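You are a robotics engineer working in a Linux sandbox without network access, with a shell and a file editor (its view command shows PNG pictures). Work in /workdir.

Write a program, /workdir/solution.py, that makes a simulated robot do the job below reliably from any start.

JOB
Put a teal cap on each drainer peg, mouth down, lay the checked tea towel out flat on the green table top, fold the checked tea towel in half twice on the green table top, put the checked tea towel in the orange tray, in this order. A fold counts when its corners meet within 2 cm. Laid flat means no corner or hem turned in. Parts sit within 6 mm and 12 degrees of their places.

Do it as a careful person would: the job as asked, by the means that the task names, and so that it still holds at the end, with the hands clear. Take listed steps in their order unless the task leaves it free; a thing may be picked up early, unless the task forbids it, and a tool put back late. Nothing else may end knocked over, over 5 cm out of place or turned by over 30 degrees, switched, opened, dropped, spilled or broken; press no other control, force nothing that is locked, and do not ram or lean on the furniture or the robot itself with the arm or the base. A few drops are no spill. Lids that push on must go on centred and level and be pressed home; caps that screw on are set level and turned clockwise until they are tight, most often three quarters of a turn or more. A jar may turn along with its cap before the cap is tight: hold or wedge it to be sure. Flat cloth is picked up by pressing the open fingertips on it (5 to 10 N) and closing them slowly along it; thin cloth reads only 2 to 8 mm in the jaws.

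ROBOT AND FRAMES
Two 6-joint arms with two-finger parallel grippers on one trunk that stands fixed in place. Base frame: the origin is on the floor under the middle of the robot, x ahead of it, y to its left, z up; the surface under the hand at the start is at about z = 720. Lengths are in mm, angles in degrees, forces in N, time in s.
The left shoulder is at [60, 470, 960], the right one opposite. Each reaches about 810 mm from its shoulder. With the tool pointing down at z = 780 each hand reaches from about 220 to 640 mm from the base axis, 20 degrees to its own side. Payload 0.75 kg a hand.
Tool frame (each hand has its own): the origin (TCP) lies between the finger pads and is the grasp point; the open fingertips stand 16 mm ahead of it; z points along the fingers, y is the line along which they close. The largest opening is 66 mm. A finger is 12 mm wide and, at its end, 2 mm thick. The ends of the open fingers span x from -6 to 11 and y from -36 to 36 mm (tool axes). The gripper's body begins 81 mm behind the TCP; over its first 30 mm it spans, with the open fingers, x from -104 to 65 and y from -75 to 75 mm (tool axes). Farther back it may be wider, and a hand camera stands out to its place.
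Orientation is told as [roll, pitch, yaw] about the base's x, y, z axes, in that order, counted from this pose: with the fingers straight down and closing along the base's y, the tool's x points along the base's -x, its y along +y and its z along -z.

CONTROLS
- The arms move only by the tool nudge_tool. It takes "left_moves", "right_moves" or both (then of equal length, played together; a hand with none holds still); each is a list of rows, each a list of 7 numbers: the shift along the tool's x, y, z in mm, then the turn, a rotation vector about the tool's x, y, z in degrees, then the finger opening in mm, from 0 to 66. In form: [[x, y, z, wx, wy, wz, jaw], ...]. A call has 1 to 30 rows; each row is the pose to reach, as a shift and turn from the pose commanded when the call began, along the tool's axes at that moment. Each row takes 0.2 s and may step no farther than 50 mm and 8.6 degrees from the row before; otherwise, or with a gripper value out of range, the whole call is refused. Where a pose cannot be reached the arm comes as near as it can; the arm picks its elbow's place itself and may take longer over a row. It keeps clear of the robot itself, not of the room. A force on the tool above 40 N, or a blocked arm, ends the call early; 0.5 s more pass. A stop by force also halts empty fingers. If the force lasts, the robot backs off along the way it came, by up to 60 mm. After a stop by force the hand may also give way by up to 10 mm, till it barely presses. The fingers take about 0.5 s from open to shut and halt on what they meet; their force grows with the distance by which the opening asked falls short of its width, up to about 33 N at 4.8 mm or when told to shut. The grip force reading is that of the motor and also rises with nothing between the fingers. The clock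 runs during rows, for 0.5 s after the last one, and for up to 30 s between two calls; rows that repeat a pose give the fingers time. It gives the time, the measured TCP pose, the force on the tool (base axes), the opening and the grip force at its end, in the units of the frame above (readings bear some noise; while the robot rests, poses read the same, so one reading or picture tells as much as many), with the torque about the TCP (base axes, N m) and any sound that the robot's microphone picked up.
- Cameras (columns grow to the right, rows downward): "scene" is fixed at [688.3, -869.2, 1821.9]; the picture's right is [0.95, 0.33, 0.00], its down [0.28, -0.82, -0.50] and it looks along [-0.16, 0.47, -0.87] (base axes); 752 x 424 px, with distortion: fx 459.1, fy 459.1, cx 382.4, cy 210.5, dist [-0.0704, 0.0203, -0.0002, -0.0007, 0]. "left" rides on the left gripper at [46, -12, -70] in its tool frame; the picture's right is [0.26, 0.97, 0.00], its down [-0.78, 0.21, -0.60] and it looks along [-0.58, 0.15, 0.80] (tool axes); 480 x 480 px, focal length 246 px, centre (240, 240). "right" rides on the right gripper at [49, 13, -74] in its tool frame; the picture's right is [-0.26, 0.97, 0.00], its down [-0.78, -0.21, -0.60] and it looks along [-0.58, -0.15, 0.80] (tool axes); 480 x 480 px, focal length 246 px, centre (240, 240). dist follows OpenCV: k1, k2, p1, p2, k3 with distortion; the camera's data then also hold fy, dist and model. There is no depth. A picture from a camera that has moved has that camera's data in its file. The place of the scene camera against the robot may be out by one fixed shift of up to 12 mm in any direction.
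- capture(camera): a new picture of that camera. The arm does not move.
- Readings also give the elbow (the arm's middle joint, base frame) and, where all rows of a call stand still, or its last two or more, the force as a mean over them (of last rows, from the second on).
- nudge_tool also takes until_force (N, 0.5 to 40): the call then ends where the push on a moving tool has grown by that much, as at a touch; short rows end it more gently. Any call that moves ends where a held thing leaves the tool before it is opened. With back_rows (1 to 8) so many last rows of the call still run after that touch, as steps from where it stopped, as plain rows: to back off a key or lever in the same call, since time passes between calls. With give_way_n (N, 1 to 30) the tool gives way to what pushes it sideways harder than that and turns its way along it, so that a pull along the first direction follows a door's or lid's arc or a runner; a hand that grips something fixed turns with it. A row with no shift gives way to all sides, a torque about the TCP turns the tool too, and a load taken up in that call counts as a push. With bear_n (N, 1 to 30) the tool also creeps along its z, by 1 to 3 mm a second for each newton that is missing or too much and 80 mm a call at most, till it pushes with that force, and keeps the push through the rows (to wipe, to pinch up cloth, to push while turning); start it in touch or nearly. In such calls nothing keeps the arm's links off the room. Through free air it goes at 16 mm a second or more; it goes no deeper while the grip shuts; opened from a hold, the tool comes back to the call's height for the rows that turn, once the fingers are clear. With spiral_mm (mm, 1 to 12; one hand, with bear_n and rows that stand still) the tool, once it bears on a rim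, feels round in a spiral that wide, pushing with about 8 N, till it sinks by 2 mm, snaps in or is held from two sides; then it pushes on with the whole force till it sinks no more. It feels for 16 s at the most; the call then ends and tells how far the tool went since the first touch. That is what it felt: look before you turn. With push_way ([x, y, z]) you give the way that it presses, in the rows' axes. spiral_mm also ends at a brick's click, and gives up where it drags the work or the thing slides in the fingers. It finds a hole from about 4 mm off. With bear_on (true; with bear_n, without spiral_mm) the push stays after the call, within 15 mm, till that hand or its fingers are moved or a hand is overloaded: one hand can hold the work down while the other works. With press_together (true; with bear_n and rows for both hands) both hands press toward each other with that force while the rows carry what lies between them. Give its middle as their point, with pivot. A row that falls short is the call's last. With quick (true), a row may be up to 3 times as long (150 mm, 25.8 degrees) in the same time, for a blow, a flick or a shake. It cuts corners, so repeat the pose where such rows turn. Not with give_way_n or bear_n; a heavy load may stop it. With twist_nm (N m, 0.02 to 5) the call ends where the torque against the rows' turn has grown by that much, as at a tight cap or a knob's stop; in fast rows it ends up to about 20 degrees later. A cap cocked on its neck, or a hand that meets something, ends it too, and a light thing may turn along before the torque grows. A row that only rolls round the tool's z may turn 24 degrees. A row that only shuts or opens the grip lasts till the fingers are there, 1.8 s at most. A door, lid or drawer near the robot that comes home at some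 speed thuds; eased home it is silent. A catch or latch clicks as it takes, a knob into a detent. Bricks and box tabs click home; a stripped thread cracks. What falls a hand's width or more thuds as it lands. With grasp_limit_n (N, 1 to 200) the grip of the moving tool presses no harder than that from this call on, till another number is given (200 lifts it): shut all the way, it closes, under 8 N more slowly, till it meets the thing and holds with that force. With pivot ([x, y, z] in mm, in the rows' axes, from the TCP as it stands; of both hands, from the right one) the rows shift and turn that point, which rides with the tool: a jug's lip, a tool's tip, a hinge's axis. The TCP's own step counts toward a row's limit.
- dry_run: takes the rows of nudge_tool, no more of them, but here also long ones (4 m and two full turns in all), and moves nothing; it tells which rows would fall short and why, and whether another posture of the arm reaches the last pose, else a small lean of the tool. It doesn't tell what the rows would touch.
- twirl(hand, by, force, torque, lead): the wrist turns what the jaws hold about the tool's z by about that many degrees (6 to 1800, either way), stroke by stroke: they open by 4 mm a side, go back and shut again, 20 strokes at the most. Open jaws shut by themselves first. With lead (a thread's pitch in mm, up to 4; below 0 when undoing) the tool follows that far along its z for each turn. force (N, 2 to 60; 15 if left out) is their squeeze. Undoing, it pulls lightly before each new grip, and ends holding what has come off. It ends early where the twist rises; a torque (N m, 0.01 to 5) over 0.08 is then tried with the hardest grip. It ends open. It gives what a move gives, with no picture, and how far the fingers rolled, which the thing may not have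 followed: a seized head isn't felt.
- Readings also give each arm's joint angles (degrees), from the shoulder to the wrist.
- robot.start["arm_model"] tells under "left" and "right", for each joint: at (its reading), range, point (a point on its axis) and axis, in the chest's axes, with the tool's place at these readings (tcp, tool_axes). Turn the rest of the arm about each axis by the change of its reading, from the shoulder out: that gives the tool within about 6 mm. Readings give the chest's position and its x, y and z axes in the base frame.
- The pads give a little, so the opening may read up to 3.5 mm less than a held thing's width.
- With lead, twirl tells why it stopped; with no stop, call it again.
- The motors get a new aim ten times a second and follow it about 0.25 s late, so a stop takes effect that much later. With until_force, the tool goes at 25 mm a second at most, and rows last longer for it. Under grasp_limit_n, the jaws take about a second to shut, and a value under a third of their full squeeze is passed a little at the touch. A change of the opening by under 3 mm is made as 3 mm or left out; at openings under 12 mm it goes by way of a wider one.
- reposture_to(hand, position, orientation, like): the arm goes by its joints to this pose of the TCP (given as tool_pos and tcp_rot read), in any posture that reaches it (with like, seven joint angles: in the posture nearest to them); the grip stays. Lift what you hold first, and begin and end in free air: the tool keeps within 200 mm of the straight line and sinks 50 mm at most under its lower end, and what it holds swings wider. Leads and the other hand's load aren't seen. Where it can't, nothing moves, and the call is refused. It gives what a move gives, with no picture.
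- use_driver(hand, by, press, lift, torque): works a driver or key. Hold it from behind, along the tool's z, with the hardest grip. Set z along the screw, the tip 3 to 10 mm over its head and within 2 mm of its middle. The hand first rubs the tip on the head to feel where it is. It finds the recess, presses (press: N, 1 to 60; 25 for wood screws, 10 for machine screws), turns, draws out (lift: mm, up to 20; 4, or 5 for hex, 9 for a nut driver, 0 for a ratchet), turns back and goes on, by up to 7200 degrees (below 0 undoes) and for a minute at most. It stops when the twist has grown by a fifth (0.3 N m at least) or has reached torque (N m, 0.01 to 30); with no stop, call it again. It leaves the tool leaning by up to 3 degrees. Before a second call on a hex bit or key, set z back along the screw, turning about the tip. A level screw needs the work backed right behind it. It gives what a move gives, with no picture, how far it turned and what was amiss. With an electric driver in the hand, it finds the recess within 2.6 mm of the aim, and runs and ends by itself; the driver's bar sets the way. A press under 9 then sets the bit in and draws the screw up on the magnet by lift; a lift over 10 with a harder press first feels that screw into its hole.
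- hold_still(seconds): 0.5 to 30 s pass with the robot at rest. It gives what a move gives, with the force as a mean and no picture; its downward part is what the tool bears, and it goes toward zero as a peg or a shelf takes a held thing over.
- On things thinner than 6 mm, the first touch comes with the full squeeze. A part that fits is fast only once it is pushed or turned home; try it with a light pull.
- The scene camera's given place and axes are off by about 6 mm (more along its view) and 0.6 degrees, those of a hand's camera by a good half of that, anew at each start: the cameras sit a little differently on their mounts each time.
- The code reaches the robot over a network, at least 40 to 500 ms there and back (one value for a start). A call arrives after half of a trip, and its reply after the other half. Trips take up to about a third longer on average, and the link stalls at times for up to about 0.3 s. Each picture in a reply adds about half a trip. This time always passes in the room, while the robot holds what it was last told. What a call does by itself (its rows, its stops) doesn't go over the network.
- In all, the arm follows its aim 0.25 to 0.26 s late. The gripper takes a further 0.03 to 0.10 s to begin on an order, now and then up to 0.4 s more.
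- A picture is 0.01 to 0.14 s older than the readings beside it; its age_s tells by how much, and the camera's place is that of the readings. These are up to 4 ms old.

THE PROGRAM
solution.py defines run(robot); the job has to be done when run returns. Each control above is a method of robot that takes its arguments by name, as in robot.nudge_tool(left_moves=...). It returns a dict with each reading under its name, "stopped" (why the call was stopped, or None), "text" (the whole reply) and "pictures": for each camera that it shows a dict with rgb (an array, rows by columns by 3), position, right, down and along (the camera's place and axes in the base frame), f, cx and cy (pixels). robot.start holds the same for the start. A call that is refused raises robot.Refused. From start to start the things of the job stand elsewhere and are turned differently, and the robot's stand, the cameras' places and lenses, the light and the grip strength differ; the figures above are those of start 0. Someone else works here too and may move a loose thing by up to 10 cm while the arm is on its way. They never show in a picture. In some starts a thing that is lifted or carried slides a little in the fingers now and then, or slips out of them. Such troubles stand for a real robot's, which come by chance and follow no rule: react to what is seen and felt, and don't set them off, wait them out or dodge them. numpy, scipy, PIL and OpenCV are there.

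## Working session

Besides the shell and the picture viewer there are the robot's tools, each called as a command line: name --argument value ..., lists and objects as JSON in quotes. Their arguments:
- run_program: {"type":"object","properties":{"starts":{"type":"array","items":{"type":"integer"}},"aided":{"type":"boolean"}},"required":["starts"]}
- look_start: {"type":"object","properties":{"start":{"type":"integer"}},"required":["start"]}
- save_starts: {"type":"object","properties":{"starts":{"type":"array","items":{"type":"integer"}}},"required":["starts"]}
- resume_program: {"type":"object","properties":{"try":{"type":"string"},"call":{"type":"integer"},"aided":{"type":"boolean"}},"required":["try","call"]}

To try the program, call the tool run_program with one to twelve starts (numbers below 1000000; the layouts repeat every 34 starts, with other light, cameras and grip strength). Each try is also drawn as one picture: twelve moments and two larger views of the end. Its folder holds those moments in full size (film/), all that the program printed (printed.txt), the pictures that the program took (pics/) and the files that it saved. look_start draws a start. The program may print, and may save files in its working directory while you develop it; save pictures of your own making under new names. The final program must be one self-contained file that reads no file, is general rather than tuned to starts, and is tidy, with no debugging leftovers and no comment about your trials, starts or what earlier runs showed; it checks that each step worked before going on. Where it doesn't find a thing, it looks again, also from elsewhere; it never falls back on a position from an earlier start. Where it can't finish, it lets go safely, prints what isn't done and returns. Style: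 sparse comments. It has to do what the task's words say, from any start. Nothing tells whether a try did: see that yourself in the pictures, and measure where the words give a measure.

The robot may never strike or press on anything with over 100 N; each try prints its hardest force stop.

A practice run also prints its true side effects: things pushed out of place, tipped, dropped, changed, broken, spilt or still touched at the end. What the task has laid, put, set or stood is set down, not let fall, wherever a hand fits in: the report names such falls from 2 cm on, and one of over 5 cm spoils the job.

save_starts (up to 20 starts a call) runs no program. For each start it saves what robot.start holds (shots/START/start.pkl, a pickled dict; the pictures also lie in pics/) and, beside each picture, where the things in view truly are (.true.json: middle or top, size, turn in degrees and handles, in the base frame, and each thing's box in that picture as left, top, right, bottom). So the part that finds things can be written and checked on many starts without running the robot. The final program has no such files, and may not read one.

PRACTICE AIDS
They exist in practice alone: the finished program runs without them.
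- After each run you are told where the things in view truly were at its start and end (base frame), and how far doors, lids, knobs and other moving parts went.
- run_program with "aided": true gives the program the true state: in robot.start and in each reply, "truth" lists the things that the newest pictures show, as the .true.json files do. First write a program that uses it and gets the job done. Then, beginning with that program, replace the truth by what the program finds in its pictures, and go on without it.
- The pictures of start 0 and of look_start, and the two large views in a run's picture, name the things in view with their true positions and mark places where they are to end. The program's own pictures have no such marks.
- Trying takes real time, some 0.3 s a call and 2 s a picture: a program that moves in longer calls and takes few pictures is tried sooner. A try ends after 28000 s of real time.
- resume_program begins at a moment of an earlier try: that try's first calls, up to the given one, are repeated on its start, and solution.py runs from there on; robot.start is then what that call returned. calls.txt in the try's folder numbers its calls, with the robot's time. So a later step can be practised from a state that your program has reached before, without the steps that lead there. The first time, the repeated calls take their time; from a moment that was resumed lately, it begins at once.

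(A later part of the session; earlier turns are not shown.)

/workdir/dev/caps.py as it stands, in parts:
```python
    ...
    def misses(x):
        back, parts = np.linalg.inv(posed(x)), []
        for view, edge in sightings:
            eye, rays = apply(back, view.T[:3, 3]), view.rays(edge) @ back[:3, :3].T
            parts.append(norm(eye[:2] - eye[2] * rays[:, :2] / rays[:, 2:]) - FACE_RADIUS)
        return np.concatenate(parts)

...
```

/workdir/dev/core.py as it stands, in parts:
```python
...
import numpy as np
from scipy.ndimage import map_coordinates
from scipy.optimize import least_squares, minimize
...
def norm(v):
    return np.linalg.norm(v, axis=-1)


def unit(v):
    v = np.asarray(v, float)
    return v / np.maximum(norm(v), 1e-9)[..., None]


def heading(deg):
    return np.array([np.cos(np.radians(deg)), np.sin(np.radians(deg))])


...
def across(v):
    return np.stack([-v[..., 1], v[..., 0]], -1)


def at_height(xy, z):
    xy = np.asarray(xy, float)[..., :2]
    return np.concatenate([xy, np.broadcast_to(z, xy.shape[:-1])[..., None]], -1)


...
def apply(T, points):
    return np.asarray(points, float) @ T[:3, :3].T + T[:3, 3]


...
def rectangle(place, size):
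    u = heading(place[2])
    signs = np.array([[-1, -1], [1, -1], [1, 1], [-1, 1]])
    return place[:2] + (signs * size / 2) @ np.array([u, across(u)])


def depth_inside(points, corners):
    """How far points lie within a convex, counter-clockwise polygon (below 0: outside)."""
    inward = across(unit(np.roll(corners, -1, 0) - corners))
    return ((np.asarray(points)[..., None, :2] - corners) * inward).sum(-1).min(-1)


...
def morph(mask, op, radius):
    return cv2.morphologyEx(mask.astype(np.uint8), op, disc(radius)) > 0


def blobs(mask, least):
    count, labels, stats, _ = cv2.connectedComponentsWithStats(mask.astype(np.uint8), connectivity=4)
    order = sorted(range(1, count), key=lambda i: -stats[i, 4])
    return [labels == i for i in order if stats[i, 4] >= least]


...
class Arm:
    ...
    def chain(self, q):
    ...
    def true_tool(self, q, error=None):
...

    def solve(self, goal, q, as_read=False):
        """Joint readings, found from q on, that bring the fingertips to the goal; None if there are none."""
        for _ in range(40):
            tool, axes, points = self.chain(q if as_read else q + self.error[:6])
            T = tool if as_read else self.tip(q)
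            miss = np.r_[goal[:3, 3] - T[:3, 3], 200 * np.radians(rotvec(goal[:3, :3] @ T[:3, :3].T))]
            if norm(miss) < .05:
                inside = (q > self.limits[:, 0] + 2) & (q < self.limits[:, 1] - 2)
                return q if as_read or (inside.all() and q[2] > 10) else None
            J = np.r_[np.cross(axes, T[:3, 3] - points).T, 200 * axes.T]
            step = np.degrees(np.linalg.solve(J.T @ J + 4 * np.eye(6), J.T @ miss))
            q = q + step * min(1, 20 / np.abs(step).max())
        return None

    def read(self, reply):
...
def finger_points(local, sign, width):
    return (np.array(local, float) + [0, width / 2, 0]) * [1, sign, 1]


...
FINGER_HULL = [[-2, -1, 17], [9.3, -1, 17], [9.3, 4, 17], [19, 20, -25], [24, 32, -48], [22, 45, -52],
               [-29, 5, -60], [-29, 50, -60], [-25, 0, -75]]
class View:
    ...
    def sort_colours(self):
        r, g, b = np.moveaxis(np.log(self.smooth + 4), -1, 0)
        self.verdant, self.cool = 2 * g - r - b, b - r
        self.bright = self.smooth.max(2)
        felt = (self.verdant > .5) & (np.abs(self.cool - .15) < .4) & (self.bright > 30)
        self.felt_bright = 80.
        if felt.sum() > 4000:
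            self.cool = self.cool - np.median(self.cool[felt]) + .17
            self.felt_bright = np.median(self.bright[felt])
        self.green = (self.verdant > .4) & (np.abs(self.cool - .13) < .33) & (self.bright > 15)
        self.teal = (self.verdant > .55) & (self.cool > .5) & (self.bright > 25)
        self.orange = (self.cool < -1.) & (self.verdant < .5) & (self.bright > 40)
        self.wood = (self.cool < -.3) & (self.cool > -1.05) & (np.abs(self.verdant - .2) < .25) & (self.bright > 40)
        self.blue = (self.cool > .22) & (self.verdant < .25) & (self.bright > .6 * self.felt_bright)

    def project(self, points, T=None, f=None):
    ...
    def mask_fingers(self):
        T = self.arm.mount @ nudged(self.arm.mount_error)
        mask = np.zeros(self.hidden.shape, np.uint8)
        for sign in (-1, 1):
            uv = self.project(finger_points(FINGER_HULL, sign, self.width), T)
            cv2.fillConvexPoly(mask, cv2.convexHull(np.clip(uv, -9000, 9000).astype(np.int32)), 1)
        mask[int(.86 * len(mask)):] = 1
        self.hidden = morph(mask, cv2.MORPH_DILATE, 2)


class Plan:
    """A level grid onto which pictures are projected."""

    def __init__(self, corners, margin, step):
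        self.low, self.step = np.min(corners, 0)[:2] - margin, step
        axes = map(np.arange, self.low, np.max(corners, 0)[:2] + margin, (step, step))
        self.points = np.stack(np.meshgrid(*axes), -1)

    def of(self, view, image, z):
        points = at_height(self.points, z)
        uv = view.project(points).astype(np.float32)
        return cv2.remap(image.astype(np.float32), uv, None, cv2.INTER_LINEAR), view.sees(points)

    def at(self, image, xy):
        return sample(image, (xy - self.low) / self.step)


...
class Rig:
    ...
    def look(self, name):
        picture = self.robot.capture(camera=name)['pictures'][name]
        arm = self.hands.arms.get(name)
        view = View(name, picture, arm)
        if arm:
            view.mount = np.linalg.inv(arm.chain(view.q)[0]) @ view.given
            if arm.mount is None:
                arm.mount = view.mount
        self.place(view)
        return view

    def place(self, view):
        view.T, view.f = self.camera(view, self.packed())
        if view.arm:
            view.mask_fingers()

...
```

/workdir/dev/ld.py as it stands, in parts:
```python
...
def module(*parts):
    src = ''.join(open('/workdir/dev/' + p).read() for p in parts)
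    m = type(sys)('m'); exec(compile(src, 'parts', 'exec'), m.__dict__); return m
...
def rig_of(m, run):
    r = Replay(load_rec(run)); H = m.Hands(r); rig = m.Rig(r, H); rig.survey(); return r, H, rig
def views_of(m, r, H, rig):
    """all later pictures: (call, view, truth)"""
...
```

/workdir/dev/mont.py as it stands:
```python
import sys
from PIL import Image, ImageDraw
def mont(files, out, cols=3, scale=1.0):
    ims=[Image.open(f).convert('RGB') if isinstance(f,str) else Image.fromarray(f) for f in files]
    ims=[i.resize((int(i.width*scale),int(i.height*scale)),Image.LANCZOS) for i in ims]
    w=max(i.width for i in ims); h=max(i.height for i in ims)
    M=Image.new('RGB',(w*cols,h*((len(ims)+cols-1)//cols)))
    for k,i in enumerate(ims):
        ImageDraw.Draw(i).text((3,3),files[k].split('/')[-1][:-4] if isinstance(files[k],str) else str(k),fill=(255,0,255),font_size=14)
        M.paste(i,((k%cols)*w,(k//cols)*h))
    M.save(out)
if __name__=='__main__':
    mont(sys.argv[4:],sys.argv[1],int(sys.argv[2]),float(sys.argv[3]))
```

```bash
cd /workdir && python3 - <<'E'
s=open('dev/core.py').read()
s=s.replace('''    def solve(self, goal''','''    def bulk(self):
        """Convex lumps that together cover the arm."""
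        tool, points = self.true_tool(self.q), self.chain(self.q)[2]
        spine = np.r_[points[[1, 2, 4]], [apply(tool, [0, 0, -130])]]
        cube = np.array(list(itertools.product((-1, 1), repeat=3)))
        lumps = [bead + 42 * cube for a, b in zip(spine, spine[1:]) for bead in np.linspace(a, b, 5)]
        lumps.append(apply(tool, cube * [90, 78, 45] + [-20, 0, -120]))
        return lumps + [apply(tool, finger_points(FINGER_HULL, sign, self.width)) for sign in (-1, 1)]

    def solve(self, goal''')
s=s.replace('''        mask[int(.86 * len(mask)):] = 1
        self.hidden = morph(mask, cv2.MORPH_DILATE, 2)
''','''        mask[int(.86 * len(mask)):] = 1
        self.hidden = morph(mask, cv2.MORPH_DILATE, 2)

    def mask_arm(self, arm):
        mask = np.zeros(self.hidden.shape, np.uint8)
        for lump in arm.bulk():
            ahead = (lump - self.T[:3, 3]) @ self.T[:3, 2] > 15
            if ahead.sum() > 2:
                uv = np.clip(self.project(lump[ahead]), -9000, 9000)
                cv2.fillConvexPoly(mask, cv2.convexHull(uv.astype(np.int32)), 1)
        self.hidden = self.hidden | morph(mask, cv2.MORPH_DILATE, 2)
''')
s=s.replace('''        self.place(view)
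        return view
''','''        self.place(view)
        for other in self.hands.arms.values():
            if other is not arm and self.finger_edges:
                view.mask_arm(other)
        return view
''')
s=s.replace('''        self.blue = (self.cool > .22)''','''        self.pale = (self.cool > -.45) & (self.verdant < .27) & (self.bright > .5 * self.felt_bright)
        self.blue = (self.cool > .22)''')
open('dev/core.py','w').write(s)
E
cat > dev/cloth.py <<'E'


# ---------------------------------------------------------------- seeing the towel

TOWEL = np.array([460., 315.])
CLOTH_Z = 722.


class Cloth:
    """The towel's footprint within an area, each point judged by the view that shows it best."""

    def __init__(self, views, area, z=CLOTH_Z, taken=()):
        self.plan = plan = Plan(area, 10, 1.5)
        votes = weights = checks = 0.
        for view in views:
            verdict, seen = plan.of(view, view.pale * 1. - (~view.pale & (view.bright > .3 * view.felt_bright)), z)
            rays = at_height(plan.points, z) - view.T[:3, 3]
            weight = seen * (view.f[0] * rays[..., 2] / norm(rays) ** 2) ** 6
            votes, weights = votes + weight * verdict, weights + weight * np.abs(verdict)
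            checks = checks + seen * plan.of(view, view.blue, z)[0]
        self.known = (weights > 1e-6) & (depth_inside(plan.points, area) > 0)
        for outline in taken:
            self.known &= depth_inside(plan.points, outline) < -4
        pale = morph(self.known & (votes > 0), cv2.MORPH_OPEN, 1)
        self.mask = np.zeros_like(pale)
        for blob in blobs(pale, 200):
            if (checks[blob] > .5).mean() > .03:
                self.mask |= blob
        self.mask = binary_fill_holes(self.mask)
        self.bare = self.known & ~self.mask
        self.points = plan.points[self.mask]
        self.area = len(self.points) * plan.step ** 2

    def fit(self, size, angles=range(-90, 90, 3)):
        """Place of the rectangle of that size that covers most cloth and least bare ground, and the cloth it misses."""
        gain = (self.mask * 1. - self.bare).astype(np.float32)
        middle = self.points.mean(0)
        steps = np.arange(-420, 420, 3.)

        def best_at(angle):
            u = heading(angle)
            grid = middle + steps[None, :, None] * u + steps[:, None, None] * across(u)
            sums = cv2.boxFilter(self.plan.at(gain, grid), -1, tuple(np.round(size / 3).astype(int)), normalize=False)
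            return sums.max(), *grid.reshape(-1, 2)[sums.argmax()], angle

        rough = max(map(best_at, angles))[3]
        return np.array(max(map(best_at, rough + np.arange(-2.5, 2.6, .5)))[1:])

    def misfit(self, outline):
        """Areas of cloth clearly outside the outline and of bare ground clearly inside it."""
        depth = depth_inside(self.plan.points, outline)
        return np.array([(self.mask & (depth < -15)).sum(), (self.bare & (depth > 15)).sum()]) * self.plan.step ** 2

    def corners(self, angle):
        """The outermost points along the diagonals, in the order of rectangle(); NaN where they are not in plain view."""
        found = []
        for diagonal in rectangle(np.array([0, 0, angle]), (2, 2)):
            reach = self.points @ unit(diagonal)
            corner = self.points[reach > reach.max() - 1].mean(0) + .7 * diagonal
            around = norm(self.plan.points - corner) < 9
            found.append(corner if self.known[around].mean() > .85 else [np.nan] * 2)
        return np.array(found)
E
sed -i 's/from scipy.ndimage import map_coordinates/from scipy.ndimage import binary_fill_holes, map_coordinates/' dev/core.py
cat > /tmp/a.py <<'E'
import sys,glob,time; sys.path.insert(0,'/workdir/dev')
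from ld import *
m=module('core.py','caps.py','cloth.py','dbg.py')
ims=[]
def draw(c,polys=(),pts=()):
    im=np.zeros(c.mask.shape+(3,),np.uint8); im[c.bare]=(40,100,60); im[c.mask]=(220,220,200)
    for p in polys: cv2.polylines(im,[((p-c.plan.low)/c.plan.step).astype(np.int32)],True,(255,0,0),1)
    for p in pts: cv2.circle(im,tuple(((p[:2]-c.plan.low)/c.plan.step).astype(int)),3,(0,0,255),1)
    return np.ascontiguousarray(im.transpose(1,0,2)[::-1,::-1])
for run in ['012_start12','012_start60','012_start70','012_start108','018_start12']:
    r,H,rig=rig_of(m,run)
    V=views_of(m,r,H,rig)
    off=np.r_[rig.board[:2]-[t for t in r.start['truth'] if t['name']=='draining board'][0]['centre'][:2],0]
    groups=[(rig.views,r.start['truth'])]+[([v for _,v,_ in V[i:i+3]],V[i][2]) for i in range(len(V)-2) if [v.name for _,v,_ in V[i:i+3]]==['scene','left','right']]
    if run[2]=='8': groups=groups[2:]
    for k,(vs,tr) in enumerate(groups[:3]):
        t=time.time(); c=m.Cloth(vs,rig.outline(),taken=[m.rectangle(rig.board,m.BOARD_SIZE)]); t1=time.time()
        C=np.array([t for t in tr if 'towel' in t['name']][0]['own_corners'])+off
        p=c.fit(m.TOWEL); K=c.corners(p[2])
        print(run,k,p.round(1),round(c.area),c.misfit(m.rectangle(p,m.TOWEL)).round(),[np.round(q-C[m.norm(C[:,:2]-q).argmin(),:2]).tolist() for q in K],round(t1-t,1),round(time.time()-t1,1))
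        ims.append(draw(c,[m.rectangle(p,m.TOWEL)],C)[:,:560])
mont(ims,'/workdir/v/m.png',3,.7)
E
python3 /tmp/a.py
```

```text
012_start12 0 [424.7 153.9 -13. ] 130930 [3143.    0.] [[-198.0, -645.0], [-138.0, -657.0], [3.0, -1.0], [nan, nan]] 2.3 0.4
012_start12 1 [467.   39.7 -10.5] 147368 [5692.    0.] [[-254.0, -539.0], [-194.0, -554.0], [2.0, -2.0], [nan, nan]] 0.7 0.8
012_start12 2 [465.4   5.4 -90. ] 150505 [5695.    0.] [[2.0, 1.0], [107.0, -488.0], [-154.0, -488.0], [2.0, -0.0]] 0.8 0.9
012_start60 0 [405.2 245.9 -21.5] 136366 [0. 0.] [[nan, nan], [-1.0, 0.0], [4.0, 1.0], [nan, nan]] 2.1 0.5
012_start60 1 [424.6 101.4 -20. ] 137194 [ 0. 16.] [[nan, nan], [-5.0, 1.0], [4.0, -1.0], [2.0, 1.0]] 0.7 0.5
012_start60 2 [419.9  64.2 -91. ] 144990 [0. 0.] [[2.0, 1.0], [-4.0, -0.0], [-4.0, -1.0], [3.0, 0.0]] 0.6 0.5
012_start70 0 [411.7 269.1 -19. ] 134726 [0. 0.] [[nan, nan], [3.0, -0.0], [5.0, -0.0], [nan, nan]] 2.7 0.7
012_start70 1 [431.7  94.6 -17. ] 148912 [5481.    0.] [[-256.0, -506.0], [-190.0, -542.0], [5.0, -2.0], [4.0, 2.0]] 0.8 0.6
012_start70 2 [422.6  56.  -91. ] 150167 [5463.    0.] [[4.0, 2.0], [101.0, -495.0], [-163.0, -489.0], [3.0, -0.0]] 0.8 0.8
012_start108 0 [452.4 218.7 -21.5] 135574 [1861.    0.] [[-189.0, -673.0], [-132.0, -692.0], [3.0, 2.0], [nan, nan]] 2.0 0.4
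012_start108 1 [470.7  49.1 -17. ] 147938 [5771.    0.] [[-235.0, -500.0], [-167.0, -532.0], [2.0, 1.0], [1.0, 2.0]] 0.6 0.5
012_start108 2 [468.    8.9 -89. ] 150896 [5650.    0.] [[2.0, 2.0], [109.0, -480.0], [159.0, -479.0], [2.0, 2.0]] 0.6 0.5
018_start12 0 [465.4   5.4 -90. ] 150505 [5695.    0.] [[2.0, 1.0], [107.0, -488.0], [-154.0, -488.0], [2.0, -0.0]] 0.6 0.6
018_start12 1 [324.7  63.6  88. ] 80467 [ 5699. 27500.] [[-4.0, -538.0], [2.0, -1.0], [-148.0, -9.0], [-55.0, -537.0]] 0.5 0.4
018_start12 2 [200.8 132.5   7. ] 42448 [ 5686. 14031.] [[-8.0, -920.0], [42.0, -916.0], [2.0, -0.0], [-147.0, -3.0]] 0.5 0.4
```

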